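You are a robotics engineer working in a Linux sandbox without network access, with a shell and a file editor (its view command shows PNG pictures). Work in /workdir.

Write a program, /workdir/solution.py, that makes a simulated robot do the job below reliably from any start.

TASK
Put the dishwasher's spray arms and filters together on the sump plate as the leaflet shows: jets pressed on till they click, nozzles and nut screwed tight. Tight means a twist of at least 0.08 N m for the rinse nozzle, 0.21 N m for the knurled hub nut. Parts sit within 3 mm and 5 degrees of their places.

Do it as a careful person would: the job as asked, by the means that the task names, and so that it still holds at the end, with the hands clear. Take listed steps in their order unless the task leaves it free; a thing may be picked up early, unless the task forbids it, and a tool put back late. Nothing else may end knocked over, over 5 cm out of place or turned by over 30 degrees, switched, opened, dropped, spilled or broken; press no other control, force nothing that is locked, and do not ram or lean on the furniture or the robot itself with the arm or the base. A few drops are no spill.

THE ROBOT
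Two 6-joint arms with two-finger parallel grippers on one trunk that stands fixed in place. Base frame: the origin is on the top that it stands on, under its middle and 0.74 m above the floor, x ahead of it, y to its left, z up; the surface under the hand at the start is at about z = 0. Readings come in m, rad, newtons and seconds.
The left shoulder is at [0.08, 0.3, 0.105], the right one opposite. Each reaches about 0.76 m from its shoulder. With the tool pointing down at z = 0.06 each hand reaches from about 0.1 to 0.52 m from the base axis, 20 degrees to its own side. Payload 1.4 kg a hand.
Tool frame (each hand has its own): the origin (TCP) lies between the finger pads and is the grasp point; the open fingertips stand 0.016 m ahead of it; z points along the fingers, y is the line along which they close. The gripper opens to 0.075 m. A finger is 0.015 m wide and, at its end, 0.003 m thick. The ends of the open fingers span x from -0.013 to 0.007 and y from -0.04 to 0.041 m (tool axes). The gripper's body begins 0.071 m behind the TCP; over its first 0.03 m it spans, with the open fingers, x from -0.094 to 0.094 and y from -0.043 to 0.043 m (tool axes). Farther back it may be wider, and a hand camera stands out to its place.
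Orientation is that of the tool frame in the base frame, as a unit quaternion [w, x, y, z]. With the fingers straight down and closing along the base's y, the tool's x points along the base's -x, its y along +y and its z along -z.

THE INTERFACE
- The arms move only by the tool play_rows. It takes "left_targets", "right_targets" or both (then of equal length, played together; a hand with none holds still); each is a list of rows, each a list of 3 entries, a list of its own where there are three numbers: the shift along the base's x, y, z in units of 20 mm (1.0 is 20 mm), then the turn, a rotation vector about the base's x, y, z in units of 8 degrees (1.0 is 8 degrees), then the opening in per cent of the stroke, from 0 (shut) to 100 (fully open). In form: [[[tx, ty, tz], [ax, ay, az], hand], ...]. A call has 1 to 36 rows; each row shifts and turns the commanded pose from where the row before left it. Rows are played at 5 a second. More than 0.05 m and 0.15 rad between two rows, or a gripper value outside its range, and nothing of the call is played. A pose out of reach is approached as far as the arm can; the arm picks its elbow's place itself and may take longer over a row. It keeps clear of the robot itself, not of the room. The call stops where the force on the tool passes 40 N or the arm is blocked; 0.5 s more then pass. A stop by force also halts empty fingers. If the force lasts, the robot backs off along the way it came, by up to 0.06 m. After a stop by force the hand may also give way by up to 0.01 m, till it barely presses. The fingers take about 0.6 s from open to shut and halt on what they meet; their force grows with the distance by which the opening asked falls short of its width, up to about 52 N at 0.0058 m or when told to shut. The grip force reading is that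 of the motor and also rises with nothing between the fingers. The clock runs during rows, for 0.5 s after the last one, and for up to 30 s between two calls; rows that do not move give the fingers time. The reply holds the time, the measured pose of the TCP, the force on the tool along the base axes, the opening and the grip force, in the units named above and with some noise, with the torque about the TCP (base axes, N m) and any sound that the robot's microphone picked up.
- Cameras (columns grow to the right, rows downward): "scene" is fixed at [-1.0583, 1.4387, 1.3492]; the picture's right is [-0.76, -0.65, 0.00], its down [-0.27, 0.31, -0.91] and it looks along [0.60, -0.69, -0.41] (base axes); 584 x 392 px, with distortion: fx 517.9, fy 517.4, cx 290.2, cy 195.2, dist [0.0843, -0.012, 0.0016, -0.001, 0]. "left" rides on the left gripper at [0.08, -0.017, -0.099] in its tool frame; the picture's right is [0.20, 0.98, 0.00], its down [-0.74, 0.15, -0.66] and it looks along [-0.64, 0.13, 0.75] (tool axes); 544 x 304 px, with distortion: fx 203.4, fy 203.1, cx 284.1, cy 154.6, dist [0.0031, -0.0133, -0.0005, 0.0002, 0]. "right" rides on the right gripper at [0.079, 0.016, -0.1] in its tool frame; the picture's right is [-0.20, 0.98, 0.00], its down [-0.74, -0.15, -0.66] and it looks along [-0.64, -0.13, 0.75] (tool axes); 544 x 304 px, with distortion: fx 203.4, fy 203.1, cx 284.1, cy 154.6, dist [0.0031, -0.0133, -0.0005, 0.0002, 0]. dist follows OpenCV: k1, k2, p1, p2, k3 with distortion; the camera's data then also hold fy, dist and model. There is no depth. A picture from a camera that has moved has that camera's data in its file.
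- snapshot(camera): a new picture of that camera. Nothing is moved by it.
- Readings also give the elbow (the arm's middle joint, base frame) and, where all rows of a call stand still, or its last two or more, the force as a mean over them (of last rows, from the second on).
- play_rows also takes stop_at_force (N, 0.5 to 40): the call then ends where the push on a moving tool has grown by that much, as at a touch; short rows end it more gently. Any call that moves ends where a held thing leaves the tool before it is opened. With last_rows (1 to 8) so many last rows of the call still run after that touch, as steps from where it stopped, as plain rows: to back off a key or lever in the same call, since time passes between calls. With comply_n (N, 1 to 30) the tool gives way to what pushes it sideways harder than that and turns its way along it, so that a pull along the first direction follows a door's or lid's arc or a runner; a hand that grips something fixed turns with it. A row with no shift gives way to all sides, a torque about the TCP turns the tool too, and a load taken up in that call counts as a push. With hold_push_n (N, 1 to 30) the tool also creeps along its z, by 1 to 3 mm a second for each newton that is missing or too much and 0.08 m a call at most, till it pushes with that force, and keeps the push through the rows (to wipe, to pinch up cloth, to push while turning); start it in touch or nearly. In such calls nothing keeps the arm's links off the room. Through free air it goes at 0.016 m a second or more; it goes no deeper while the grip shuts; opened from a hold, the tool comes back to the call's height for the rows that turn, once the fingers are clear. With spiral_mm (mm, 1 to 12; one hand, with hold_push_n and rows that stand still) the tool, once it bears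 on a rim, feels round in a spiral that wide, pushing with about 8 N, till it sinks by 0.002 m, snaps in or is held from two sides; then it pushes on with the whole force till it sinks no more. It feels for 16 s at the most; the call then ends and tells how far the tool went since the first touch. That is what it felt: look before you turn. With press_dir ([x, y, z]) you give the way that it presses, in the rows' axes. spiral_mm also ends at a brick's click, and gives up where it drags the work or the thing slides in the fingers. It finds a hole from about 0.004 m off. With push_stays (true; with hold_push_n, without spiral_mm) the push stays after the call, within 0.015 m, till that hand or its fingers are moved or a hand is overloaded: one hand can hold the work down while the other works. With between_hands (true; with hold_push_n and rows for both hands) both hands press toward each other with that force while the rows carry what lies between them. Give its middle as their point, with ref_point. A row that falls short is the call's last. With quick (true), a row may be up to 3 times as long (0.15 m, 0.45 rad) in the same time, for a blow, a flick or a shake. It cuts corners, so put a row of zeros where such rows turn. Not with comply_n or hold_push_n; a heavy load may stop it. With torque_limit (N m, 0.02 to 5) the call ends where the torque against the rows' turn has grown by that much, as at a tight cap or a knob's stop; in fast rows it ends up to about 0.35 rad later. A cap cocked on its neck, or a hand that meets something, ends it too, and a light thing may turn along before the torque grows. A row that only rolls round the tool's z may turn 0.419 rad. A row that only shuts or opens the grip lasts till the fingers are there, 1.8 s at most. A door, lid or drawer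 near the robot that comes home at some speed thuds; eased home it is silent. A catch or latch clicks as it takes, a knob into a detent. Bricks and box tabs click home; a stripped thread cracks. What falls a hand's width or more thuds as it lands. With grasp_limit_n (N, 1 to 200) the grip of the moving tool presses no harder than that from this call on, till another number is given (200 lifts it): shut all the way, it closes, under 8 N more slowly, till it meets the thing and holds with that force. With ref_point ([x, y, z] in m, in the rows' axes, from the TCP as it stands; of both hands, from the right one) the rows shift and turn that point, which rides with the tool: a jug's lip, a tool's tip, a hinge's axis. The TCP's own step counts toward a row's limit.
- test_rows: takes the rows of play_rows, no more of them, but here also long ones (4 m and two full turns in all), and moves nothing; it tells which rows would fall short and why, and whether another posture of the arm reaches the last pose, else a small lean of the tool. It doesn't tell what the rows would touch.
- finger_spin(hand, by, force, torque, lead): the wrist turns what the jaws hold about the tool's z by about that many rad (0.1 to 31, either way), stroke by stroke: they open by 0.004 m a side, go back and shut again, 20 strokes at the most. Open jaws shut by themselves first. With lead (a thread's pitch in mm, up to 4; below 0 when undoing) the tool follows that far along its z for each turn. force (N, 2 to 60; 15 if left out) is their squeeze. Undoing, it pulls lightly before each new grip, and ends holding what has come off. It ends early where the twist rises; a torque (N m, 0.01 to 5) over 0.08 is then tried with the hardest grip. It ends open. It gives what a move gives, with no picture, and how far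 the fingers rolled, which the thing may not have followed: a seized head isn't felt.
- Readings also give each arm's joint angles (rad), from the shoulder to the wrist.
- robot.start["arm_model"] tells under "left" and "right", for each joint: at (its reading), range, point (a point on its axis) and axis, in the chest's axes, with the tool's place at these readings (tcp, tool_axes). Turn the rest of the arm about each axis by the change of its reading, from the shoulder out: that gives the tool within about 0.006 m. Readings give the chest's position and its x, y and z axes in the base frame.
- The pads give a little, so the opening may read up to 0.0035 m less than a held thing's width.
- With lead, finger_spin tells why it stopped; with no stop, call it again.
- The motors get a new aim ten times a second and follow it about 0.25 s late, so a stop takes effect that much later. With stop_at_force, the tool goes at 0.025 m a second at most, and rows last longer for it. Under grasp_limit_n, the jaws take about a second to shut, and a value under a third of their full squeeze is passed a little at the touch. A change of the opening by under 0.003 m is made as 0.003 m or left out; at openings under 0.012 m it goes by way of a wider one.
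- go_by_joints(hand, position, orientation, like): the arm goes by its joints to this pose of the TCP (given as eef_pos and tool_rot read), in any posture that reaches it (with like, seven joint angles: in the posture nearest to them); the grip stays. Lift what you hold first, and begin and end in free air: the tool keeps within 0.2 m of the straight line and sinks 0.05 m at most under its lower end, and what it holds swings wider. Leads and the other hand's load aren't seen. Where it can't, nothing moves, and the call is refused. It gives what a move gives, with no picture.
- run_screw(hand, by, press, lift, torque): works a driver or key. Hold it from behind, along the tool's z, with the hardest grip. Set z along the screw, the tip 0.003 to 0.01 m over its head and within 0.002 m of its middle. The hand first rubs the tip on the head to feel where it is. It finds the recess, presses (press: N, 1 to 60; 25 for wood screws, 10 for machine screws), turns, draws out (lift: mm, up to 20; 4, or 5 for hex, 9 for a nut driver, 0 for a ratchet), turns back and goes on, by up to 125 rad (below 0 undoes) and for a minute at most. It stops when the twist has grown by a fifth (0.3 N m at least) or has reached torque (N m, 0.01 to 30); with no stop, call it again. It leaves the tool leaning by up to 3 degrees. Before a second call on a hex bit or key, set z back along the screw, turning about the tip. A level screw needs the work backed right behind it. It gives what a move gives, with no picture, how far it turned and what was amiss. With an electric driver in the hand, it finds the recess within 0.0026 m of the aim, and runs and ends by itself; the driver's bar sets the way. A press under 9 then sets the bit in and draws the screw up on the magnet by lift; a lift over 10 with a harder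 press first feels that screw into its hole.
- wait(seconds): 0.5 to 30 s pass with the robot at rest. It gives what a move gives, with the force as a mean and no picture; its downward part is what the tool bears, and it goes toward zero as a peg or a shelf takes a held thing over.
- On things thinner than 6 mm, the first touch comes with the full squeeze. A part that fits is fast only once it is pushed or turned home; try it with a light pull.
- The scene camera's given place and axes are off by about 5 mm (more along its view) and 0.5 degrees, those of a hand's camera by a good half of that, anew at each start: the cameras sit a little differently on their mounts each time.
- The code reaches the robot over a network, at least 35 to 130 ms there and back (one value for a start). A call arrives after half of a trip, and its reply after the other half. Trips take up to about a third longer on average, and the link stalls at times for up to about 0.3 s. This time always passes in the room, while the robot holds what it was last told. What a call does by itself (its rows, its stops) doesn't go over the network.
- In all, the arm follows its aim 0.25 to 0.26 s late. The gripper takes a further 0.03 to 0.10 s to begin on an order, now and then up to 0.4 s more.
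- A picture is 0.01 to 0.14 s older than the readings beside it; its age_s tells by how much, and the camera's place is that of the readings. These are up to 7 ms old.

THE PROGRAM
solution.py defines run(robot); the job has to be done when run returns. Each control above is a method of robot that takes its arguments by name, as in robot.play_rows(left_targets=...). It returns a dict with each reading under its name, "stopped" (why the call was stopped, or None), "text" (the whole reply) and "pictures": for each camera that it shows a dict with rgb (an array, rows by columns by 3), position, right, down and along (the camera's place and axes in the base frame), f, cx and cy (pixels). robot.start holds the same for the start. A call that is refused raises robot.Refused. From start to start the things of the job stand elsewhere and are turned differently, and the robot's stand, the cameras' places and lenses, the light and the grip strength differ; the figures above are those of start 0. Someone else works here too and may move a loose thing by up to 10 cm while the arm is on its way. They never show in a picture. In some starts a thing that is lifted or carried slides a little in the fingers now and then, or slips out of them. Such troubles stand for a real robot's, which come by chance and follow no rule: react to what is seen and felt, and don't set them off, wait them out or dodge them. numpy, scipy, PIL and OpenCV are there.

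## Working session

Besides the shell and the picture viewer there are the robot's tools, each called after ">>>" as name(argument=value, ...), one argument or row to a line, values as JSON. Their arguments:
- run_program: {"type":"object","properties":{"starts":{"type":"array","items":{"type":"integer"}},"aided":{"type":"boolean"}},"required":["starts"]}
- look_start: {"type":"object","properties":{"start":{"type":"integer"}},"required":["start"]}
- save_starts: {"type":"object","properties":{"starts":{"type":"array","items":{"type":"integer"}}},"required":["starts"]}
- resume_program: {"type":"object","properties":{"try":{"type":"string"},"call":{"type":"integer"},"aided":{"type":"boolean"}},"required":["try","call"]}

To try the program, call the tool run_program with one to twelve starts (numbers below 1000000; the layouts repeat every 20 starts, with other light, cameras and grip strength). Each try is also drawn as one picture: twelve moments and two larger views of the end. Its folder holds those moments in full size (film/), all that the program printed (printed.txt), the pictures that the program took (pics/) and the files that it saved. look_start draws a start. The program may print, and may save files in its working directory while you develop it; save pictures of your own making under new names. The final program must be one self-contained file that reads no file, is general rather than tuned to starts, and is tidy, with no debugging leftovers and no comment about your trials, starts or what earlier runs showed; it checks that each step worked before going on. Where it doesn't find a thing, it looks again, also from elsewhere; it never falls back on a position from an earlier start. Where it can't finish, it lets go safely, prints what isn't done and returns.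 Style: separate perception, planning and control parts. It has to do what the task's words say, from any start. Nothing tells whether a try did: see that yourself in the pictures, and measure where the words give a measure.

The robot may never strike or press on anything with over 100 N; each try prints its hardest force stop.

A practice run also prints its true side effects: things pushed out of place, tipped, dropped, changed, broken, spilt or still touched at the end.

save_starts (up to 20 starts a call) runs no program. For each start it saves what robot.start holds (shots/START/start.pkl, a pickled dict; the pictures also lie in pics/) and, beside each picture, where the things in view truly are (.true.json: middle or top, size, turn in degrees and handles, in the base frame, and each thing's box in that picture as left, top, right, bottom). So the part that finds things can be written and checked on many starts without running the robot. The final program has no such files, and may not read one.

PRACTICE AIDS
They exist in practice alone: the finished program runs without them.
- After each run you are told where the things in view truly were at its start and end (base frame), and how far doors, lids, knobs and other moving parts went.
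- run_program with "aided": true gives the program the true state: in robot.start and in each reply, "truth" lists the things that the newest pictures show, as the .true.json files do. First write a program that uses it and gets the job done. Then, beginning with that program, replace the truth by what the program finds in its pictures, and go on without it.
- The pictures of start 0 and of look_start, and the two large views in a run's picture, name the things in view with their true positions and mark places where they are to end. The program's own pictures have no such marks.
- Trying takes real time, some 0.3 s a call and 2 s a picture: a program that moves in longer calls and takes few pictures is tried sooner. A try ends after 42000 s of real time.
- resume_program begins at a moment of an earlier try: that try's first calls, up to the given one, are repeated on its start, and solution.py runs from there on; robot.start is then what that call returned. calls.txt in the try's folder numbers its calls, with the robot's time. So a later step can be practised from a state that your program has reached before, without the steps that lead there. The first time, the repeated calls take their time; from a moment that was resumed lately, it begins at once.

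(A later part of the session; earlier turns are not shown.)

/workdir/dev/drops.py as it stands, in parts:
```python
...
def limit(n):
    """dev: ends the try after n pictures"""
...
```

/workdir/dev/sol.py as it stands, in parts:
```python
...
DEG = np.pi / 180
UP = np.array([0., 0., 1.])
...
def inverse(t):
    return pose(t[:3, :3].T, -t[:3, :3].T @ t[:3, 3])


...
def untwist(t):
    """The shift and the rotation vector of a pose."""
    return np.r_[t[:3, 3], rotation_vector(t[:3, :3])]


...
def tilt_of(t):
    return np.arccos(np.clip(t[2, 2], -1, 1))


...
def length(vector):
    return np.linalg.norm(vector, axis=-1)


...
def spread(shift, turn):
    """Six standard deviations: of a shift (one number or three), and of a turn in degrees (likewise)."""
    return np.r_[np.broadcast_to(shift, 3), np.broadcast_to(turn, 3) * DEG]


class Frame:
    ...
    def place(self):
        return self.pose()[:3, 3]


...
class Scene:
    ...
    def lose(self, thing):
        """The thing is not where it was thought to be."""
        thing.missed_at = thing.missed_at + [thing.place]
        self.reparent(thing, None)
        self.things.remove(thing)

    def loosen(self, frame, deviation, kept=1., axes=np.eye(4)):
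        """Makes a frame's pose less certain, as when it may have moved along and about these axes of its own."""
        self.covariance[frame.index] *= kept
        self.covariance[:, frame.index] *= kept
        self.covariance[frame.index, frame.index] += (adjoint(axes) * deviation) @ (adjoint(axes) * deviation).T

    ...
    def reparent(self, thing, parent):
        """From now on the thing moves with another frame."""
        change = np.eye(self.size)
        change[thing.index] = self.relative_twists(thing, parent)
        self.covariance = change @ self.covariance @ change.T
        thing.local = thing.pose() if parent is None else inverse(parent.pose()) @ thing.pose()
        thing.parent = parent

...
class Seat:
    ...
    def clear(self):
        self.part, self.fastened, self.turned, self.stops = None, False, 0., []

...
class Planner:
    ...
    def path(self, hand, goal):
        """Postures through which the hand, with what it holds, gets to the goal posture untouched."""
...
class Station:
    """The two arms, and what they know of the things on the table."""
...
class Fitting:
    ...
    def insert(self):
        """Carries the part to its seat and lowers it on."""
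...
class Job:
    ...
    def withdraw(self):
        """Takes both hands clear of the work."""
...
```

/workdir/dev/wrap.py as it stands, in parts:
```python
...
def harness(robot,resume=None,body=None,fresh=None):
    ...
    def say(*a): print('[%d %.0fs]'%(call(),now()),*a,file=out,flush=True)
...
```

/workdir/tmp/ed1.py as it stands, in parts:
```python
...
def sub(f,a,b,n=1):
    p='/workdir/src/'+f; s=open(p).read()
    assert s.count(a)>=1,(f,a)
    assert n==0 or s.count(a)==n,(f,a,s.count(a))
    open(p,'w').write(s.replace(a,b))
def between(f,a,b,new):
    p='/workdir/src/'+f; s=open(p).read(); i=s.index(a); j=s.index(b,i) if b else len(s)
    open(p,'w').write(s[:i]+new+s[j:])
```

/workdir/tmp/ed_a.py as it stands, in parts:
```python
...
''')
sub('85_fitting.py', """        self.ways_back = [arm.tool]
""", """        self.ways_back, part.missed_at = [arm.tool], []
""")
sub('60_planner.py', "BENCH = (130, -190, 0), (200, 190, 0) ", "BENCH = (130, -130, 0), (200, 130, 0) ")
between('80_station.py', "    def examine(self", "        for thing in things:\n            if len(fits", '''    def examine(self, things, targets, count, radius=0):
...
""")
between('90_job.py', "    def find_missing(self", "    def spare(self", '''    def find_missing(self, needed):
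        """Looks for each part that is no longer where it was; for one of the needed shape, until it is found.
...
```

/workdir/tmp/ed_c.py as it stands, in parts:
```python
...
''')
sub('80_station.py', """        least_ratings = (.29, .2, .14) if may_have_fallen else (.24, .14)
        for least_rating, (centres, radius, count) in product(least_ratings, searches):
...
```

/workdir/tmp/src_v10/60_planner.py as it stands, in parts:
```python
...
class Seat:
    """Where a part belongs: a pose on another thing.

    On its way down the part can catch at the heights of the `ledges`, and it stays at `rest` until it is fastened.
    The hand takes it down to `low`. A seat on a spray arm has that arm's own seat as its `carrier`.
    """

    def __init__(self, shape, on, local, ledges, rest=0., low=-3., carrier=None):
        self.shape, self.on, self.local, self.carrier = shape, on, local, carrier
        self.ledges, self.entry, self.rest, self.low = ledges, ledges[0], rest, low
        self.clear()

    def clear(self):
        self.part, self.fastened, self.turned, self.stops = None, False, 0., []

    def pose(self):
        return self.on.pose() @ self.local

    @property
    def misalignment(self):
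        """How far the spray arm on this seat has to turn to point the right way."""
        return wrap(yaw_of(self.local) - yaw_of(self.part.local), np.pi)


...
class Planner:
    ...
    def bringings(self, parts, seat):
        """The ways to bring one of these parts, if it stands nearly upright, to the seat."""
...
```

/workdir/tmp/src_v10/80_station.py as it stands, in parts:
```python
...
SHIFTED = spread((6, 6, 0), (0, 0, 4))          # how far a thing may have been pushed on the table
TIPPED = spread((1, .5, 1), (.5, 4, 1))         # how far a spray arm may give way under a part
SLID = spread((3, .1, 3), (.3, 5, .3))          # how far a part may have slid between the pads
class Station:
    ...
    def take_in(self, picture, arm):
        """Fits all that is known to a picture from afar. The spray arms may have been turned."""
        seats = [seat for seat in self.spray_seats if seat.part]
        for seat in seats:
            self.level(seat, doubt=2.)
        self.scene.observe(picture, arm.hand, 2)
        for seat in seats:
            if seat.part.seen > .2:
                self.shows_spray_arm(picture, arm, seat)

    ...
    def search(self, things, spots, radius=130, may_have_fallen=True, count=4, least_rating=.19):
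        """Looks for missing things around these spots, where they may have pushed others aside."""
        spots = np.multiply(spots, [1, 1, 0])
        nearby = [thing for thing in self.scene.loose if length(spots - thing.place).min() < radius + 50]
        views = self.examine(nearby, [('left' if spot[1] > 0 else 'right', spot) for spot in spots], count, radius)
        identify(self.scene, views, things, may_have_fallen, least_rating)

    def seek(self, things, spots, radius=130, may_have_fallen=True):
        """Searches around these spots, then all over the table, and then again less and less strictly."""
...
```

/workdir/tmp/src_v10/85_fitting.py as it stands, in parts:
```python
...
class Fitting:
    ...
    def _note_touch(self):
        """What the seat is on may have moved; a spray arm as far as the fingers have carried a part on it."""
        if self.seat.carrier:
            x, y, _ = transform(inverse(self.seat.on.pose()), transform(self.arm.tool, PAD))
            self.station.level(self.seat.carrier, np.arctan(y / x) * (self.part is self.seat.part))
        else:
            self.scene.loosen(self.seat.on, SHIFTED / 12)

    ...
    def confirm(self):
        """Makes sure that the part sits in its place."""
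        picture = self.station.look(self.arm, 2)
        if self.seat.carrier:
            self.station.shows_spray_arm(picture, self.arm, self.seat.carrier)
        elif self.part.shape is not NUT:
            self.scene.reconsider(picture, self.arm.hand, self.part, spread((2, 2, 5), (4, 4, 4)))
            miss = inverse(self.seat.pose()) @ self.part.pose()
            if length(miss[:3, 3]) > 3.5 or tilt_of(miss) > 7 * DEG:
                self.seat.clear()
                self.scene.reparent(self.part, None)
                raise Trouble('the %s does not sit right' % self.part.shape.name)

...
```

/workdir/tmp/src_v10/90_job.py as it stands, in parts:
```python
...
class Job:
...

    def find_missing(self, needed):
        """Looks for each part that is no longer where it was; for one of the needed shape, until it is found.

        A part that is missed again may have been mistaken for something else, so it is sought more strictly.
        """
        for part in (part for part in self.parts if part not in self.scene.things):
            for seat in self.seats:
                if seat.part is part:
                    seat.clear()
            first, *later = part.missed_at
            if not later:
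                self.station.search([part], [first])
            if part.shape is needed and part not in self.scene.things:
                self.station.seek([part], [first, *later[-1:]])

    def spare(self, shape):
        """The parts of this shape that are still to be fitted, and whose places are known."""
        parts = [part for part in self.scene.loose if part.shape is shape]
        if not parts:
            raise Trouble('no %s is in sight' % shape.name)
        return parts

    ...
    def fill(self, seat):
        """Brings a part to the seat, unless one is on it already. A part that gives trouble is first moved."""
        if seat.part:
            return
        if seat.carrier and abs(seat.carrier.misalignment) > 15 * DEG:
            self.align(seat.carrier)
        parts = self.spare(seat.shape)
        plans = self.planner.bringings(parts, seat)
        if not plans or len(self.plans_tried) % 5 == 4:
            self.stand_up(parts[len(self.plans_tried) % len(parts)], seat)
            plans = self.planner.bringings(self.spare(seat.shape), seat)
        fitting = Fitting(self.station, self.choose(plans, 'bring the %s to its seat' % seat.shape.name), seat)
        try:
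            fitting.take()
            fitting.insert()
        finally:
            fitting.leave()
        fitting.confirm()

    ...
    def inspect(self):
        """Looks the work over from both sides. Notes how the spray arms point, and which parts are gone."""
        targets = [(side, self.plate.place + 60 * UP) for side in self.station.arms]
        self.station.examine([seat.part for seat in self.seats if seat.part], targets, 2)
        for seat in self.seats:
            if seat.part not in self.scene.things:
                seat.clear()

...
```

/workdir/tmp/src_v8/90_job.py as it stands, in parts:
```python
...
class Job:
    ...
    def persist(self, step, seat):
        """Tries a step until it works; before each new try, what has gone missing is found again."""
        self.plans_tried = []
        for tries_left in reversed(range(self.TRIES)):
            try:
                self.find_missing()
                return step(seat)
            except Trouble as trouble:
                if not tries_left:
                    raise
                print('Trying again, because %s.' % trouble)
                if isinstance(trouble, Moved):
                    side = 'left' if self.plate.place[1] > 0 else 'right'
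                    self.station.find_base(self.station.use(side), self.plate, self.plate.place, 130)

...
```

View /workdir/tmp/g1.png

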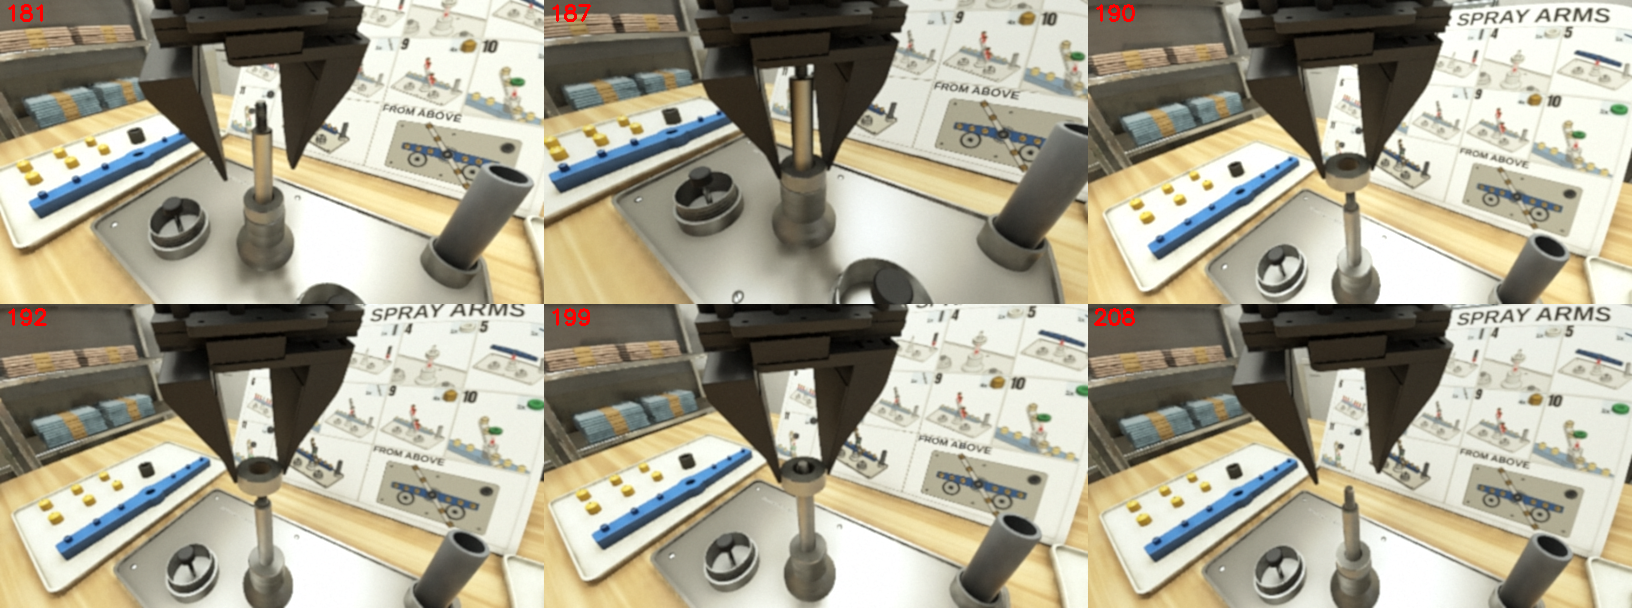

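View /workdir/tmp/g.png

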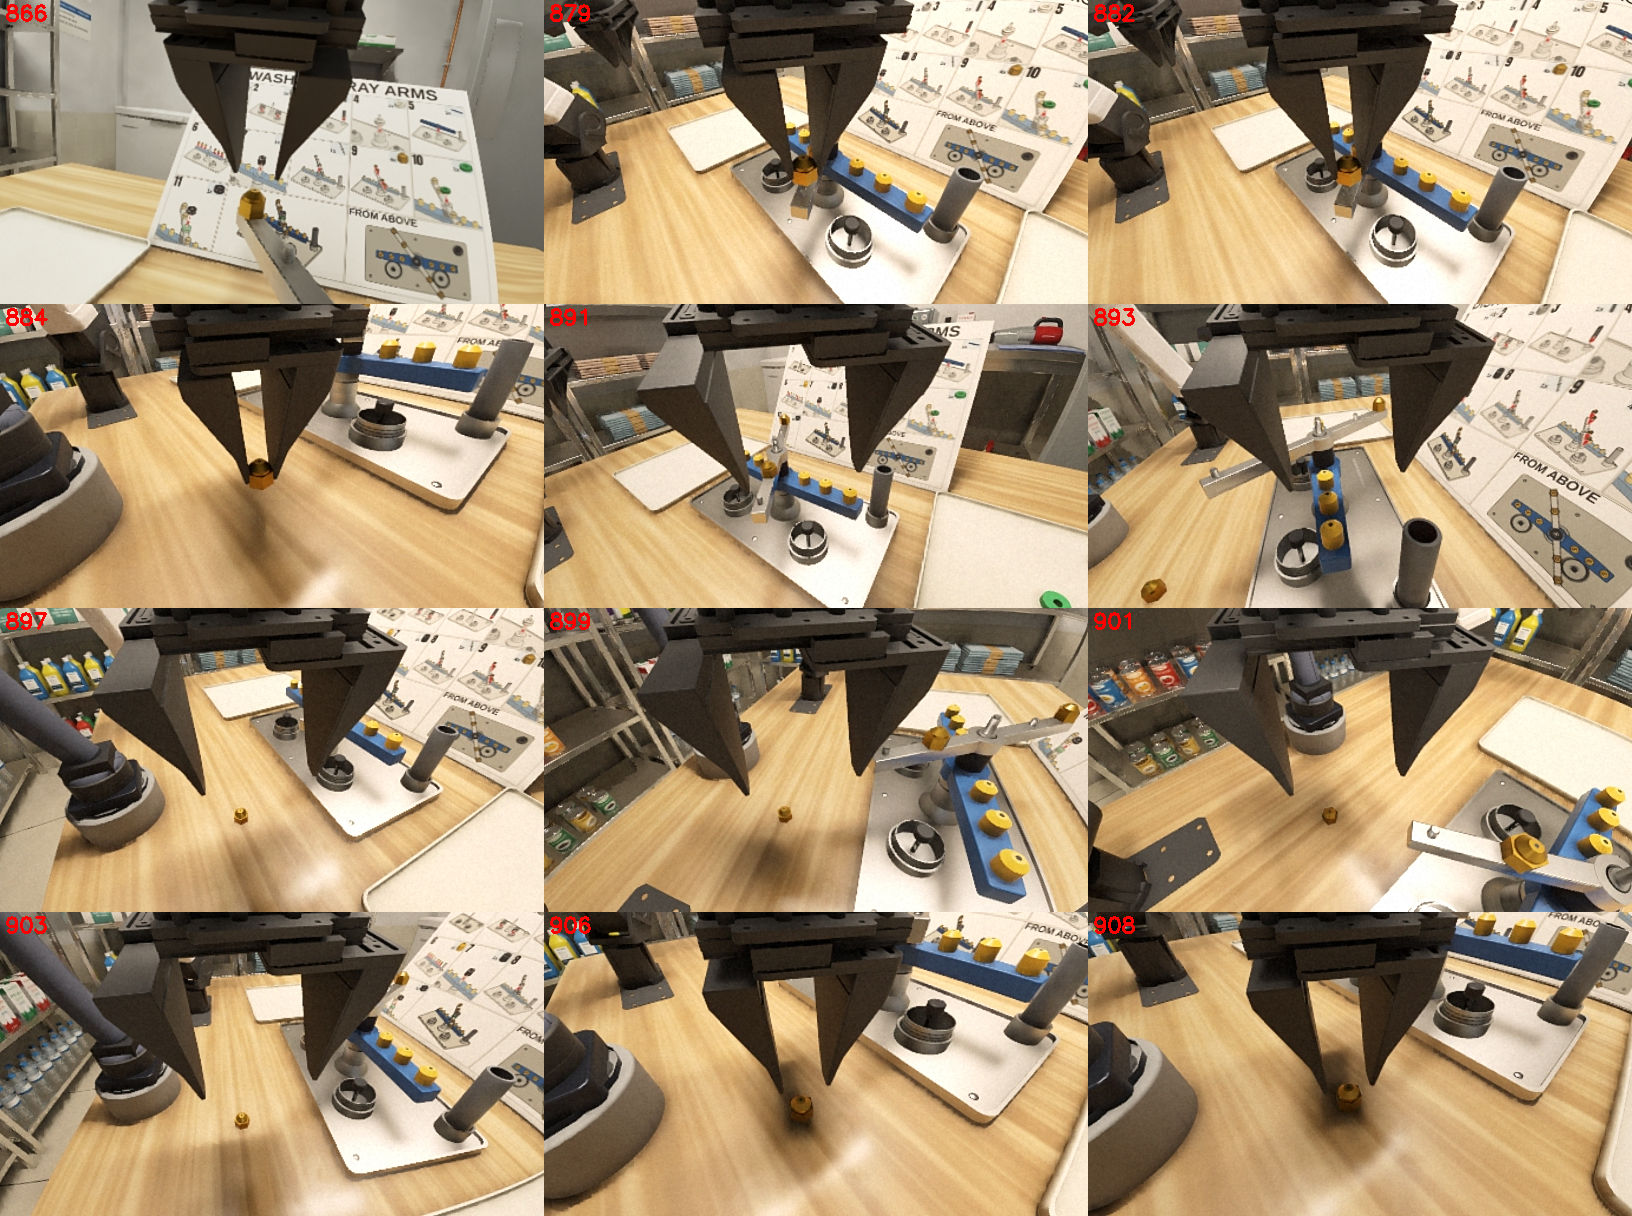

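```bash
cd /workdir/tmp; cat > e11.py <<'EOF'
from ed1 import *
sub('80_station.py','''TIPPED = spread(''','''JOGGED = spread(0, (0, 0, .7))                  # how far a spray arm may turn while a hand works near it
TIPPED = spread(''')
sub('85_fitting.py','''        """What the seat is on may have moved; a spray arm as far as the fingers have carried a part on it."""
''','''        """What the seat is on may have moved; a spray arm as far as the fingers have carried a part on it."""
        for seat in (seat for seat in self.station.spray_seats if seat.part):
            self.scene.loosen(seat.part, JOGGED)
''')
sub('60_planner.py','''    @property
    def misalignment(self):''','''    def holds(self, part):
        """Whether the part seems to be in this place."""
        miss = inverse(self.pose()) @ part.pose()
        return length(miss[:3, 3]) < 3.5 and tilt_of(miss) < 7 * DEG

    @property
    def misalignment(self):''')
sub('85_fitting.py','''            miss = inverse(self.seat.pose()) @ self.part.pose()
            if length(miss[:3, 3]) > 3.5 or tilt_of(miss) > 7 * DEG:
''','''            if not self.seat.holds(self.part):
''')
sub('90_job.py','''        parts = self.spare(seat.shape)
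        plans = self.planner.bringings(parts, seat)
''','''        parts = self.spare(seat.shape)
        for part in filter(seat.holds, parts):
            self.scene.reparent(part, seat.on)
            seat.part, seat.fastened, part.missed_at = part, not seat.rest, []
            return
        plans = self.planner.bringings(parts, seat)
''')
sub('90_job.py','''        targets = [(side, self.plate.place + 60 * UP) for side in self.station.arms]
''','''        targets = [(side, self.plate.place + 60 * UP) for side in self.station.arms]
        self.scene.loosen(self.plate, SHIFTED / 2)
''')
EOF
python3 e11.py; cd ..; python3 build.py; awk 'length>120' src/*; grep -n "STEP\|inspected\|nudge" runs/036_start26/trace.txt | tail -30; cat dev/drops.py; sed -n 150,385p src/60_planner.py
```

```text
39:[182 337s] STEP 4 wash arm fill cpu 93
48:[211 380s] STEP 5 wash jet fill cpu 97
54:[235 412s] STEP 5 wash jet fasten cpu 101
60:[260 440s] STEP 6 wash jet fill cpu 103
66:[284 473s] STEP 6 wash jet fasten cpu 108
72:[306 497s] STEP 7 wash jet fill cpu 109
80:[329 531s] STEP 7 wash jet fasten cpu 114
86:[356 560s] STEP 8 wash jet fill cpu 117
94:[382 599s] STEP 8 wash jet fasten cpu 121
100:[407 638s] STEP 9 wash jet fill cpu 124
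106:[435 677s] STEP 9 wash jet fasten cpu 128
112:[460 714s] STEP 10 wash jet fill cpu 131
118:[489 756s] STEP 10 wash jet fasten cpu 135
124:[515 794s]  nudge wash arm 2.3 left lean 5
125:[530 818s]  nudged to 0.2 fit 0.48 (true [335.  24.] z[64. 90.] yaw -92.0 tilt 0)
126:[530 818s] STEP 11 spacer sleeve fill cpu 139
134:[558 859s] STEP 12 rinse arm fill cpu 145
142:[586 906s] STEP 12 rinse arm fill cpu 180
150:[619 976s] STEP 13 rinse nozzle fill cpu 184
156:[646 1012s] STEP 13 rinse nozzle fasten cpu 189
161:[738 1201s] STEP 14 rinse nozzle fill cpu 198
167:[769 1246s] STEP 14 rinse nozzle fasten cpu 203
172:[854 1413s] STEP 15 rinse nozzle fill cpu 212
178:[885 1458s] STEP 15 rinse nozzle fasten cpu 218
183:[969 1626s] STEP 16 rinse nozzle fill cpu 227
189:[1001 1667s] STEP 16 rinse nozzle fasten cpu 233
194:[1097 1857s] STEP 17 top collar fill cpu 242
200:[1123 1896s] STEP 18 knurled hub nut fill cpu 246
211:[1165 1962s] STEP 18 knurled hub nut fasten cpu 252
217:[1321 2296s] inspected [np.float64(0.7), np.float64(0.4)] 0.19 0.33 0.53 0.05 0.47 0.04 0.36 0.49 0.58 0.53 0.51 0.39 0.31 0.37 0.36 0.35 0.35 0.34 0.38
"""dev: forced drops"""
from wrap import *
def drop(job,seat,share,seed,tilt=0):
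    """takes a part, carries it some of the way and opens the hand"""
    rnd=np.random.default_rng(seed); ins=Fitting.insert
    def insert(f):
        arm=f.arm; arm.lift(28); path=[arm.posture]+f.station.planner.path(arm.hand,arm.posture_for(f._holding(seat.entry+12),None))
        s=np.r_[0,np.cumsum(length(np.diff(path,axis=0)))]; at=share*s[-1]
        end=np.array([np.interp(at,s,c) for c in np.transpose(path)])
        arm.travel([p for p,x in zip(path[1:],s[1:]) if x<at]+[end])
        if tilt:
            for _ in range(30):
                goal=turned(shifted(arm.tool,15*UP),f.part.place,rotation([0,0,rnd.uniform(0,7)])@[tilt*DEG,0,0])
                if arm.hand.posture_for(goal)[1]>3*DEG and f.station.planner.clearance(arm.hand,goal[None],arm.hand.gap,loaded=True)[0]>8 and f.station.tries_to_go(arm,goal): break
        dbg.say('DROP',f.part.shape.name,'at',f.part.place.round())
        arm.open(f.grip.width+4); arm.open(f.grip.width+4); f.scene.lose(f.part); raise Dropped()
    Fitting.insert=insert
    try: job.persist(job.fill,seat)
    except Dropped: pass
    finally: Fitting.insert=ins
class Dropped(Exception): pass
def series(index,shares,tilts=None,seed=0):
    def body(job):
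        seat=job.seats[index]
        for k,share in enumerate(shares): drop(job,seat,share,seed+k,tilts[k] if tilts else 0)
        job.persist(job.fill,seat); job.persist(job.fasten,seat)
    return body
def again(index,then):
    """forgets where the part of this seat's kind lies, then goes on"""
    def body(job):
        S=job.seats[index].shape; seated=[s.part for s in job.seats]
        for p in job.parts:
            if p.shape is S and p not in seated and p in job.scene.things: job.scene.lose(p); break
        then(job)
    return body
def after_slip(index,spot,stale=(),more=0):
    """the seats before this one are done; the part of this one has been dropped near the spot"""
    def body(job):
        st,sc=job.station,job.scene; lost=job.parts[index]; done=job.parts[:index]
        seek=Station.seek
        def first(s,things,spots,*a,**k):
            for seat,part in zip(job.seats,done):
                sc.things.append(part); sc.put(part,seat.on,seat.local,spread(.3,.3)); seat.part,seat.fastened=part,True
            Station.seek=seek; seek(s,[t for t in things if t is not lost and t not in done],spots,*a,**k)
        Station.seek=first
        st.survey(job.plate,job.parts); lost.local=upright(*spot,0); lost.missed_at=[lost.place]
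        for a,b in stale:
            t=min(sc.loose,key=lambda t:length(t.place[:2]-a)); t.local=upright(*b,t.place[2])
        job.persist(job.fill,job.seats[index])
        for seat in job.seats[index+1:index+1+more]: job.persist(job.fill,seat); job.persist(job.fasten,seat)
    return body
def limit(n):
    """dev: ends the try after n pictures"""
    p=Link.picture; c=[0]
    def picture(l,side):
        c[0]+=1
        if c[0]>n: raise RuntimeError('picture limit')
        return p(l,side)
    Link.picture=picture

    def resembles(self, other):
        return self.side == other.side and self.swing == other.swing and abs(self.lean - other.lean) < 8 * DEG


class Planner:
    """Chooses grasps, viewpoints and paths from what the scene knows. It moves nothing."""

    LEANS = np.arange(0, 51, 5) * DEG
    STEP = 10 * DEG
    ROOM = 18.  # kept from everything on the way
    BENCH = (130, -130, 0), (200, 130, 0)           # the free table between the robot and the plate
    SIGHTLINE = rotation([0, -25 * DEG, 0]) @ UP    # in the tool frame; the camera sees past the fingers this way

    def __init__(self, scene):
        self.scene, self.unseen = scene, [(UNSEEN, np.eye(4))]

    def _obstacles(self, ignoring):
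        return (self.unseen + self.scene.fixtures
                + [(SHOULDER, upright(*hand.kinematics.base[:2])) for hand in self.scene.hands.values()]
                + [(thing.shape, thing.pose()) for thing in self.scene.things if thing not in ignoring])

    def clearance(self, hand, tools, gap, ignoring=(), loaded=False):
        """How near the hand, and what it holds if loaded, comes to anything at each of these poses."""
        load = [thing for thing in self.scene.things if thing.rides_on(hand.tool)]
        bodies, obstacles = [(hand_shapes(hand.side, gap)[1], tools)], self._obstacles([*ignoring, *load])
        if loaded:
            bodies += [(thing.shape, tools @ thing.local) for thing in load]
            obstacles += [(hand_shapes(other.side, other.gap)[1], other.tool.pose())
                          for other in self.scene.hands.values() if other is not hand]
        result = np.full(len(tools), 60.)
        for body, poses in bodies:
            points = body.points @ np.swapaxes(poses[:, :3, :3], 1, 2) + poses[:, None, :3, 3]
            result = np.minimum(result, points[..., 2].min(1))
            low, high = points.min(1), points.max(1)
            for obstacle, where in obstacles:
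                others = transform(where, obstacle.points)
                near = np.all((others.min(0) < high + 25) & (others.max(0) > low - 25), axis=1)
                if near.any():
                    inward = obstacle.distance(transform(inverse(where), points[near])).min(1)
                    outward = body.distance((others - poses[near, None, :3, 3]) @ poses[near, :3, :3]).min(1)
                    result[near] = np.min([result[near], inward, outward], axis=0)
        return result

    def _costs(self, hand, tools, rises, gap, ignoring=(), least_room=.5):
        """What speaks against each tool pose, which must also be reached when risen by each of the rises."""
        postures, margins = hand.posture_for(np.array([shifted(tools, rise * UP) for rise in rises]))
        margins, costs = margins.min(0), np.full(len(tools), np.inf)
        reach = length(tools[:, :2, 3] - hand.kinematics.base[:2])
        able = margins > 3 * DEG
        if able.any():
            room = self.clearance(hand, shifted(tools[able], rises[0] * UP), gap, ignoring)
            costs[able] = (np.where(room > least_room, 3 / room.clip(.5, 10), np.inf)
                           + 15 * DEG / margins[able].clip(0, .35)
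                           + .5 * postures[0, able, 5] ** 2 + (reach[able] / 400) ** 2)
        return costs + (lean_of(tools) / (28 * DEG)) ** 2

    def _best_headings(self, hand, part, where, rises, swing=0.):
        """For each lean, the cost of holding the part at this pose with the best heading, and that heading."""
        grip, steps = GRIPS[part.shape], round(swing / self.STEP)
        headings = np.arange(0, 2 * np.pi - 1e-6, self.STEP) if swing else grip.headings(where)
        heading, lean = (each.ravel() for each in np.meshgrid(headings, self.LEANS))
        costs = self._costs(hand, grip.tools(where, heading, lean), rises, grip.opening, [part], 3. if swing else .5)
        costs = np.mean([np.roll(costs.reshape(len(self.LEANS), -1), k, 1) for k in range(-steps, steps + 1)], axis=0)
        return costs.min(1), headings[costs.argmin(1)]

    def _plans(self, part, side, costs, takings, fittings, swing=0.):
        return [Plan(cost, part, side, *rest, swing) for cost, *rest in zip(costs, self.LEANS, takings, fittings)
                if np.isfinite(cost)]

    def bringings(self, parts, seat):
        """The ways to bring one of these parts, if it stands nearly upright, to the seat."""
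        swing, plans = Thread.START / 2 * (seat.shape in THREADS), []
        for side, hand in self.scene.hands.items():
            fitting_costs, fittings = self._best_headings(hand, parts[0], seat.pose(),
                                                          (max(seat.low, 0), seat.entry + 12), swing)
            for part in (part for part in parts if tilt_of(part.pose()) < 25 * DEG):
                costs, takings = self._best_headings(hand, part, part.pose(), (1.5, 30))
                plans += self._plans(part, side, costs + fitting_costs, takings, fittings, swing)
        return plans

    def fastenings(self, seat):
        """The ways to press or screw the part on this seat. Every stroke begins with the fingers on two flats."""
        swings, plans = {60 * DEG: 0, 30 * DEG: 3} if seat.shape in THREADS else {0: 0}, []
        for (side, hand), (swing, extra) in product(self.scene.hands.items(), swings.items()):
            costs, fittings = self._best_headings(hand, seat.part, seat.pose(), (seat.low, 25), swing)
            past_flats = (fittings + swing - yaw_of(seat.part.pose())) % (GRIPS[seat.shape].period or 1e-9)
            takings = fittings + swing - past_flats
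            plans += self._plans(seat.part, side, costs + extra, takings, fittings, swing)
        return plans

    def pickups(self, part):
        """The ways to pick up a part that has fallen over or lies awkwardly, leaning toward its foot."""
        shape, where, plans = part.shape, part.pose(), []
        long, leans = shape in SPRAY_ARMS, np.arange(-50, 51, 10) * DEG
        axis = where[:3, 0 if long else 2]
        headings = np.arctan2(axis[1], axis[0]) + np.arange(0, 360, 30 if axis[2] > .9 else 180) * DEG
        height = shape.solids[0].points()[:, 2].mean() if long else max(.4 * shape.height, shape.height - 30)
        points = [(share * shape.reach, 0, height)
                  for share in ((0,) if not long else (.6, -.6, .8, -.8) if upturned(part) else (0, .3, -.3, .7, -.7))]
        for (side, hand), point, heading, rise in product(self.scene.hands.items(), points, headings, (0, 3)):
            grip = BodyGrip(part, point, heading, rise)
            tools = grip.tools(where, heading, leans)
            slants = np.arccos(np.clip(-tools[:, :3, 2] @ where[:3, 2], -1, 1)) * (not upturned(part))
            costs = (self._costs(hand, tools, (1.5, 30), grip.opening, [part])
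                     + (slants / (30 * DEG)) ** 2 + abs(point[0]) / 40 + rise / 4)
            plans += [Plan(cost, part, side, lean, heading, grip=grip)
                      for cost, lean in zip(costs, leans) if np.isfinite(cost)]
        return plans

    def set_downs(self, hand, part, opening, count=1500):
        """Tool poses, the best first, that set the held part on a free spot of the table, as upright as may be."""
        random, shape, up = self.scene.random, part.shape, part.pose()[:3, 2]
        righting = np.cross(up, UP) / max(length(up[:2]), 1e-9) * tilt_of(part.pose())
        turns = (Rotation.from_rotvec(random.uniform(0, 2 * np.pi, (count, 1)) * UP)
                 * Rotation.from_rotvec(random.uniform(.4, 1.4, (count, 1)).clip(None, 1) * righting))
        tools = np.tile(np.eye(4), (count, 1, 1))
        tools[:, :3, :3] = turns.as_matrix() @ hand.tool.pose()[:3, :3]
        tools[:, :3, 3] = random.uniform(*self.BENCH, (count, 3)) - tools[:, :3, :3] @ part.local[:3, 3]
        points = np.vstack([transform(part.local, shape.points), hand_shapes(hand.side, opening)[0].points])
        tools[:, 2, 3] = 2 - (tools[:, 2, :3] @ points.T).min(1)
        poses = tools @ part.local
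        patches = shape.patch @ np.swapaxes(poses[:, :3, :3], 1, 2) + poses[:, None, :3, 3]
        room = np.min([other.distance(transform(inverse(there), patches)).min(1)
                       for other, there in self._obstacles([part])], axis=0)
        tools, poses, room = (each[(room > 25) & (tools[:, 2, 2] < -.5)] for each in (tools, poses, room))
        costs = (self._costs(hand, tools, (0, 28), opening) + 120 / room.clip(25, 70)
                 + (np.arccos(poses[:, 2, 2].clip(-1, 1)) / (6 * DEG)) ** 2)
        return tools[np.argsort(costs)[:np.isfinite(costs).sum()]]

    def handovers(self, giver, taker, part, count=3000):
        """The ways, the best first, to pass a spray arm on: the giver's pose, and the taker's in the part's frame."""
        random, grip = self.scene.random, GRIPS[part.shape]
        poses = np.tile(np.eye(4), (count, 1, 1))
        poses[:, :3, :3] = Rotation.random(count, random).as_matrix()
        poses[:, :3, 3] = random.uniform((180, -80, 200), (340, 80, 340), (count, 3))
        holds = grip.tools(np.eye(4), random.integers(2, size=count) * np.pi, random.integers(5, size=count) * 5 * DEG)
        givings, backed = poses @ inverse(part.local), pose(place=-45 * UP)
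        margins = np.min([hand.posture_for(np.array([tools, tools @ backed]))[1]
                          for hand, tools in ((giver, givings), (taker, poses @ holds))], axis=(0, 1))
        fingers = hand_shapes(taker.side, grip.opening)[0].points
        for i in np.argsort(poses[:, 2, 3] / 600 - margins.clip(None, .5)):
            room = hand_shapes(giver.side, giver.gap)[1].distance(transform(part.local @ holds[i], fingers)).min()
            if margins[i] > 5 * DEG and room > 12:
                yield givings[i], holds[i]

    def nudges(self, seats, axis, angle):
        """The ways to turn a spray arm about its axis with the fingers around the part on one of these seats."""
        plans = []
        for seat, (side, hand) in ((seat, each) for seat in seats for each in self.scene.hands.items()):
            grip, riders = GRIPS[seat.shape], [thing for thing in self.scene.things if thing.rides_on(seat.on)]
            along = yaw_of(seat.pose()) + np.array([-25, 0, 25, 155, 180, 205]) * DEG
            heading, lean = (each.ravel() for each in np.meshgrid(along, self.LEANS))
            tools = grip.tools(seat.pose(), heading, lean)
            costs = (self._costs(hand, tools, (0, 30), grip.opening, [seat.part])
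                     + self._costs(hand, turned(tools, axis, angle * UP), (0, 30), grip.opening, riders))
            plans += [Plan(cost, seat.part, side, *rest) for cost, *rest in zip(costs, lean, heading, heading + angle)
                      if np.isfinite(cost)]
        return plans

    def views(self, hand, point):
        """Tool poses from which the camera looks down on the point, each from another side."""
        heading, lean, height = (each.ravel() for each in np.meshgrid(
            np.arange(24) * 15 * DEG, np.arange(0, 31, 10) * DEG, point[2] + np.array([135, 180])))
        tools = tool_pose(np.multiply.outer(height, UP), heading, lean)
        eyes, rays = (tools @ hand.camera.local)[:, :3, 3], tools[:, :3, :3] @ self.SIGHTLINE
        tools = shifted(tools, point - eyes - rays * ((point[2] - eyes[:, 2]) / rays[:, 2])[:, None])
        costs = self._costs(hand, tools, (0,), hand.gap, least_room=self.ROOM) + (height < point[2] + 150) * .3
        costs[length(tools[:, :2, 3] - hand.kinematics.base[:2]) < 140] = np.inf
        while np.isfinite(costs).any():
            best = costs.argmin()
            yield tools[best]
            costs += 3 * np.exp(-(wrap(heading - heading[best]) / (35 * DEG)) ** 2)
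            costs[best] = np.inf

    def _detours(self, hand, posture):
        """The posture itself, and others above it, nearer to the shoulder, or farther from the trunk."""
        tool = hand.tool_at(posture)
        point, heading, lean = transform(tool, PAD), heading_of(tool), lean_of(tool)
        inward = np.r_[hand.kinematics.base[:2] - point[:2], 0]
        shifts = [rise * UP + back * inward for rise, back in
                  ((20, 0), (45, 0), (80, 0), (120, 0), (170, 0), (40, .2), (90, .2), (150, .3))]
        detours = [posture]
        for shift in shifts + [(25, 0, 70), (40, 0, 140)] * bool(point[0] < self.BENCH[1][0]):
            tools = tool_pose(point + shift, heading, lean + np.arange(0, 41, 8) * DEG)
            postures, margins = hand.posture_for(tools, np.tile(posture, (len(tools), 1)))
            detours += list(postures[margins > DEG][:1])
        return detours

    def _ways_out(self, hand, start, least_room, count=150):
        """The start itself; then ever longer ways of small random steps, by which to get out of a tight place."""
        random, ways, origin = self.scene.random, [(0., [start])], hand.tool_at(start)[:3, 3]
        for _ in range(25):
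            yield ways[-1][1]
            stems = [ways[int(len(ways) * share ** .2)][1] for share in random.random(count)]
            tips = np.array([stem[-1] for stem in stems])
            tools = hand.tool_at(tips) @ [twist(step) for step in random.standard_normal((count, 6)) * spread(9, 3)]
            postures, margins = hand.posture_for(tools, tips)
            room = np.min([self.clearance(hand, each, hand.gap, loaded=True)
                           for each in (tools, hand.tool_at((tips + postures) / 2))], axis=0)
            merits = length(tools[:, :3, 3] - origin) / 4 + tools[:, 2, 3] / 2 + room.clip(None, 25)
            possible = np.flatnonzero((margins > DEG) & (room > least_room))
            ways += [(merits[i], stems[i] + [postures[i]]) for i in possible]
            ways.sort(key=lambda way: way[0])

    def path(self, hand, goal):
        """Postures through which the hand, with what it holds, gets to the goal posture untouched."""
        start = hand.joints.posture
        ends = hand.tool_at(np.array([start, goal]))
        end_room = self.clearance(hand, ends, hand.gap, loaded=True)
        known = {}

        def is_free(a, b, growth):
            """Whether the room along a stretch grows by so much with the distance from the path's ends."""
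            key = a.tobytes() + b.tobytes()
            if key not in known:
                tools = hand.tool_at(np.linspace(a, b, int(length(b - a) / .03) + 3))
                known[key] = (length(tools[:, None, :3, 3] - ends[:, :3, 3]),
                              self.clearance(hand, tools, hand.gap, loaded=True))
            distances, room = known[key]
            return np.all(room >= (end_room - 1 + growth * distances).min(1).clip(None, self.ROOM))

        arrivals = self._detours(hand, goal)
        for way in self._ways_out(hand, start, min(end_room[0] - 1, 4)):
            departures = self._detours(hand, way[-1])
            routes = [(way[-1], a, b, goal) for a in departures for b in arrivals]
            routes.sort(key=lambda route: length(np.diff(route, axis=0)).sum())
            for growth, route in product((.15, .06, .02), routes):
                if all(is_free(route[i], route[i + 1], growth) for i in (2, 0, 1)):
                    return way[1:] + [b for a, b in zip(route, route[1:]) if a is not b] or [goal]
            if sum(is_free(way[-1], a, .02) for a in departures) > 6:
                break
        raise Trouble('there is no free way for the %s hand' % hand.side)
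```

```bash
cd /workdir/tmp; cat > e12.py <<'EOF'
from ed1 import *
sub('90_job.py','''        for part in filter(seat.holds, parts):
            self.scene.reparent(part, seat.on)
            seat.part, seat.fastened, part.missed_at = part, not seat.rest, []
            return
''','')
between('90_job.py','    def find_missing(self, needed):','    def spare(self','''    def find_missing(self, needed=None):
        """Looks for each part that is no longer where it was; for one of the needed shape, until it is found.

        A part that is missed again may have been mistaken for something else, so it is sought more strictly.
        """
        for part in (part for part in self.parts if part not in self.scene.things):
            first, *later = part.missed_at
            if not later:
                self.station.search([part], [first])
            for seat in (seat for seat in self.seats if seat.part is part):
                if part in self.scene.things and seat.holds(part):
                    self.scene.reparent(part, seat.on)
                    part.missed_at = []
                else:
                    seat.clear()
            if part.shape is needed and part not in self.scene.things:
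                self.station.seek([part], [first, *later[-1:]])

''')
sub('90_job.py','''        for seat in self.seats:
            if seat.part not in self.scene.things:
                seat.clear()

    def assemble''','''        self.find_missing()

    def assemble''')
sub('80_station.py','''seats = [seat for seat in self.spray_seats if seat.part]''','''seats = [seat for seat in self.spray_seats if seat.part in self.scene.things]''')
EOF
python3 e12.py; cd ..; python3 build.py; awk 'length>120' src/*; cat dev/dbg.py | head -80
cat > solution.py <<'EOF'
import sys; sys.path.insert(0,'/workdir/dev')
from wrap import harness
def run(robot): harness(robot,resume=('036_start26',619,26))
EOF
ls runs/036_start26 | head -50
```

```text
import sys; sys.path.insert(0,'/workdir/dev'); sys.path.insert(0,'/workdir/tmp')
import pickle, time
from sol import *
np.set_printoptions(suppress=True,linewidth=200,precision=2)
SH={s.name:s for s in (PLATE,CUP,PIPE,BUSH,WASH_ARM,SLEEVE,RINSE_ARM,COLLAR,NUT,JET,NOZZLE)}
def overlay(scene,pic,hand,things=None,s=3,crop=None):
    im=cv2.resize(pic.rgb[:,:,::-1].astype('u1'),None,fx=s,fy=s,interpolation=cv2.INTER_CUBIC)
    for t,si in scene._sights(pic,hand,scene.things if things is None else things,np.zeros(scene.size)).items():
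        for p in pic.project(si.points): cv2.circle(im,tuple(np.round(((p+.5)*s-.5)*16).astype(int)),12,(0,0,255),-1,cv2.LINE_AA,4)
    if crop: im=im[crop[1]*s:crop[3]*s,crop[0]*s:crop[2]*s]
    return im
def truth_pose(t):
    c=np.array(t['centre'])*1e3; s=SH[t['name']]
    return upright(c[0],c[1],t['foot_top_z'][0]*1e3,np.radians(t['yaw']+(90 if s is PLATE else 0)))
def feed(scene,r):
    for h,H in scene.hands.items(): H.follow(H.kinematics.read(r,h),1e3*r[h+'_finger_gap'])
class Rec:
    def __init__(s,robot):
        s.robot=robot; s.start=robot.start; s.log=[('start',{},s.strip(robot.start))]; s.Refused=robot.Refused
    def strip(s,r):
        r=dict(r); r['pictures']={k:{a:b for a,b in v.items() if a!='rgb'} for k,v in r.get('pictures',{}).items()}; return r
    def __getattr__(s,n):
        def f(**k):
            r=getattr(s.robot,n)(**k); s.log.append((n,k,s.strip(r))); return r
        return f
    def save(s): pickle.dump(s.log,open('log.pkl','wb'))
def load_log(run,start=None):
    import glob
    d=glob.glob(f'/workdir/runs/{int(run):03d}_start'+('*' if start is None else str(start)))[0]; log=pickle.load(open(d+'/log.pkl','rb'))
    files=sorted(f for f in glob.glob(d+'/pics/*.png') if '/000_' not in f); k=0
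    snaps=[x for x in log[1:] if x[2]['pictures']]; files=[f for f in files if 'scene' not in f]
    for h,p in log[0][2]['pictures'].items(): p['file']=f'{d}/pics/000_{h}.png'
    for x,f in zip(snaps[::-1],files[::-1]):
        for h,p in x[2]['pictures'].items(): p['file']=f; assert h in f,(h,f)
    return log
def with_rgb(r):
    r=dict(r); r['pictures']={h:{**p,'rgb':cv2.imread(p['file'])[:,:,::-1]} for h,p in r['pictures'].items()}; return r
def all_truth(n):
    import json,glob
    return json.load(open(f'/workdir/shots/{n}/pics/000_scene.true.json'))['things']
def union_truth(n):
    import json
    out=[]
    for c in ('scene','left','right'):
        for t in json.load(open(f'/workdir/shots/{n%20}/pics/000_{c}.true.json'))['things']:
            if t['name'] in SH and not any(u['name']==t['name'] and np.allclose(u['centre'],t['centre'],atol=.004) for u in out): out.append(t)
    return out
def truth_scene(sc,n):
    for t in union_truth(n):
        s=SH[t['name']]; sc.things.append(Thing(sc,s,None,truth_pose(t),spread((1,1,.2),(.1,.1,1 if s.period else .01))))
    for t in sc.things:
        if t.shape is PLATE: return t
def seats_of(plate,wash,rinse):
    S=[Seat(CUP,plate,upright(*a,PLATE_FLOOR),13) for a in SEATS]+[Seat(PIPE,plate,upright(*SOCKET,PLATE_FLOOR),20)]
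    def ring(s,z,yaw=0): return Seat(s,plate,upright(0,0,z,yaw),SPINDLE_TOP-z)
    S+=[ring(BUSH,52),ring(WASH_ARM,64,90*DEG)]
    S+=[Seat(JET,wash,upright(k*x,0,17),8) for k in (1,-1) for x in JET_STUDS]
    S+=[ring(SLEEVE,81),ring(RINSE_ARM,105,35*DEG)]
    S+=[Seat(NOZZLE,rinse,upright(k*x,0,14),8) for k in (1,-1) for x in NOZZLE_STUDS]
    return S+[ring(COLLAR,121),ring(NUT,129)]
def tell(job,thing,ref=None):
    """estimate vs truth of the nearest thing of that name in the last reply"""
    T=[t for t in job.link.robot.log[-1][2].get('truth',[]) if t['name']==thing.shape.name]
    if not T: return 'no truth'
    t=min(T,key=lambda t:length(np.array(t['centre'][:2])*1e3-thing.place[:2]))
    return 'true %s z%s yaw %s tilt %s'%(np.array(t['centre'][:2])*1e3,np.array(t['foot_top_z'])*1e3,t['yaw'],t['tilt'])
def sounds(r):
    known=('t:','left_','right_','chest','head','left joints','right joints')
    return [l for l in r['text'].split('\n') if not l.startswith(known)]
import sol as _sol
_G={id(v):k for k,v in vars(_sol).items() if isinstance(v,(Shape,))}
class _P(pickle.Pickler):
    def persistent_id(s,o):
        if isinstance(o,Rec): return 'rec'
        if isinstance(o,Shape): return _G.get(id(o))
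def save_state(state,rec,name=None):
    n=rec.first+len(rec.log)-1
    _P(open('state_%d.pkl'%n,'wb')).dump(state); return n
def load_state(run,n,rec,start='*'):
    import glob
calls.txt
film
film.png
log.pkl
looks.pkl
pics
printed.txt
solution.py
state_1001.pkl
state_1097.pkl
state_110.pkl
state_1123.pkl
state_1165.pkl
state_135.pkl
state_182.pkl
state_211.pkl
state_235.pkl
state_260.pkl
state_284.pkl
state_306.pkl
state_329.pkl
state_356.pkl
state_382.pkl
state_407.pkl
state_435.pkl
state_460.pkl
state_489.pkl
state_530.pkl
state_558.pkl
state_58.pkl
state_586.pkl
state_619.pkl
state_646.pkl
state_738.pkl
state_769.pkl
state_854.pkl
state_87.pkl
state_885.pkl
state_969.pkl
trace.txt
views_586.pkl
```

>>> resume_program(
  try="036_start26",
  call=619,
  aided=true,
)

```text
start 26: the program crashed; ended at 977 s after 0 calls; force stops 0; side effects: none; picture: runs/054_start26/film.png
truly, at the start (base frame, m): sump plate middle [0.335, 0.023, 0.07], turned -91.0 degrees; filter cup middle [0.45, 0.395, 0.025], turned -90.0 degrees; filter cup middle [0.445, -0.285, 0.025], turned -90.0 degrees; overflow pipe middle [0.445, -0.352, 0.051], turned -90.0 degrees; bearing bush middle [0.388, 0.418, 0.01], turned -90.0 degrees; wash arm middle [0.35, 0.278, 0.017], turned 0.0 degrees; spacer sleeve middle [0.388, 0.358, 0.016], turned -90.0 degrees; rinse arm middle [0.35, -0.215, 0.015], turned 0.0 degrees; top collar middle [0.36, -0.292, 0.008], turned -90.0 degrees; knurled hub nut middle [0.36, -0.354, 0.012], turned -90.0 degrees; wash jet middle [0.242, 0.42, 0.013], turned -90.0 degrees; wash jet middle [0.242, 0.365, 0.013], turned -90.0 degrees; wash jet middle [0.288, 0.42, 0.013], turned -90.0 degrees; wash jet middle [0.288, 0.365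, 0.013], turned -90.0 degrees; wash jet middle [0.334, 0.42, 0.013], turned -90.0 degrees; wash jet middle [0.334, 0.365, 0.013], turned -90.0 degrees
truly, at the end (base frame, m): sump plate middle [0.335, 0.023, 0.07], turned -91.0 degrees; filter cup middle [0.302, 0.096, 0.029], turned -103.0 degrees; filter cup middle [0.297, -0.047, 0.029], turned -91.0 degrees; overflow pipe middle [0.389, -0.11, 0.055], turned -54.0 degrees; bearing bush middle [0.335, 0.024, 0.058], turned -155.0 degrees; wash arm middle [0.335, 0.024, 0.077], turned -92.0 degrees; spacer sleeve middle [0.336, 0.023, 0.094], turned -155.0 degrees; rinse arm middle [0.336, 0.023, 0.117], turned 33.0 degrees; top collar middle [0.36, -0.292, 0.008], turned -90.0 degrees; knurled hub nut middle [0.36, -0.354, 0.012], turned -90.0 degrees; wash jet middle [0.337, 0.102, 0.09], turned -171.0 degrees; wash jet middle [0.338, 0.135, 0.09], turned -143.0 degrees; wash jet middle [0.332, -0.087, 0.09], turned -178.0 degrees; wash jet middle [0.336, 0.069, 0.09], turned -144.0 degrees; wash jet middle [0.334, -0.021, 0.09], turned 180.0 degrees; wash jet middle [0.333, -0.054, 0.09], turned -149.0 degrees
Traceback (most recent call last):
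  File "solution.py", line 3, in run
    def run(robot): harness(robot,resume=('036_start26',619,26))
                    ~~~~~~~^^^^^^^^^^^^^^^^^^^^^^^^^^^^^^^^^^^^^
  File "/workdir/dev/wrap.py", line 91, in harness
    job=load_state(*resume[:2],rec,*resume[2:]); job.station.link.robot=rec; open('first.txt','w').write(str(resume[1]))
  File "/workdir/dev/dbg.py", line 84, in load_state
    return U(open(glob.glob('/workdir/runs/%03d_start%s/state_%d.pkl'%(run,start,n))[0],'rb')).load()
                            ~~~~~~~~~~~~~~~~~~~~~~~~~~~~~~~~~~~~~~~~~^~~~~~~~~~~~~~
TypeError: %d format: a real number is required, not str
```

```bash
cd /workdir; cat > solution.py <<'EOF'
import sys; sys.path.insert(0,'/workdir/dev')
from drops import *
def body(job):
    Station.survey=lambda *a:None
    job.assemble(); limit(40)
    for i in (1,2): job.scene.lose(job.seats[i].part)
    job.find_missing()
    dbg.say('adopted',[s.fastened for s in job.seats[:3]],[untwist(inverse(s.pose())@s.part.pose()) for s in job.seats[:3] if s.part])
    job.withdraw()
def run(robot): harness(robot,resume=(36,619,26),body=body)
EOF
```

```text
(no output)
```

>>> resume_program(
  try="036_start26",
  call=619,
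  aided=true,
)

```text
start 26: the program ran to its end; ended at 2490 s after 782 calls; force stops 0; side effects: none; picture: runs/055_start26/film.png
truly, at the start (base frame, m): sump plate middle [0.335, 0.023, 0.07], turned -91.0 degrees; filter cup middle [0.45, 0.395, 0.025], turned -90.0 degrees; filter cup middle [0.445, -0.285, 0.025], turned -90.0 degrees; overflow pipe middle [0.445, -0.352, 0.051], turned -90.0 degrees; bearing bush middle [0.388, 0.418, 0.01], turned -90.0 degrees; wash arm middle [0.35, 0.278, 0.017], turned 0.0 degrees; spacer sleeve middle [0.388, 0.358, 0.016], turned -90.0 degrees; rinse arm middle [0.35, -0.215, 0.015], turned 0.0 degrees; top collar middle [0.36, -0.292, 0.008], turned -90.0 degrees; knurled hub nut middle [0.36, -0.354, 0.012], turned -90.0 degrees; wash jet middle [0.242, 0.42, 0.013], turned -90.0 degrees; wash jet middle [0.242, 0.365, 0.013], turned -90.0 degrees; wash jet middle [0.288, 0.42, 0.013], turned -90.0 degrees; wash jet middle [0.288, 0.365, 0.013], turned -90.0 degrees; wash jet middle [0.334, 0.42, 0.013], turned -90.0 degrees; wash jet middle [0.334, 0.365, 0.013], turned -90.0 degrees
truly, at the end (base frame, m): sump plate middle [0.335, 0.023, 0.07], turned -91.0 degrees; filter cup middle [0.301, 0.096, 0.029], turned -103.0 degrees; filter cup middle [0.298, -0.047, 0.029], turned -91.0 degrees; overflow pipe middle [0.389, -0.11, 0.055], turned -54.0 degrees; bearing bush middle [0.336, 0.023, 0.058], turned -158.0 degrees; wash arm middle [0.335, 0.023, 0.077], turned -92.0 degrees; spacer sleeve middle [0.335, 0.024, 0.094], turned -145.0 degrees; rinse arm middle [0.335, 0.023, 0.117], turned 33.0 degrees; top collar middle [0.336, 0.023, 0.125], turned -41.0 degrees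; knurled hub nut middle [0.335, 0.023, 0.137], turned -18.0 degrees; wash jet middle [0.338, 0.101, 0.09], turned -171.0 degrees; wash jet middle [0.339, 0.134, 0.09], turned -143.0 degrees; wash jet middle [0.33, -0.088, 0.09], turned -178.0 degrees; wash jet middle [0.337, 0.068, 0.09], turned -145.0 degrees; wash jet middle [0.332, -0.055, 0.09], turned -150.0 degrees; rinse nozzle middle [0.383, 0.055, 0.128], turned -89.0 degrees
The rinse nozzle is tight at 0.23 N m.
The rinse nozzle is tight at 0.21 N m.
The rinse nozzle is tight at 0.30 N m.
The rinse nozzle is tight at 0.23 N m.
The knurled hub nut is tight at 0.35 N m.
```

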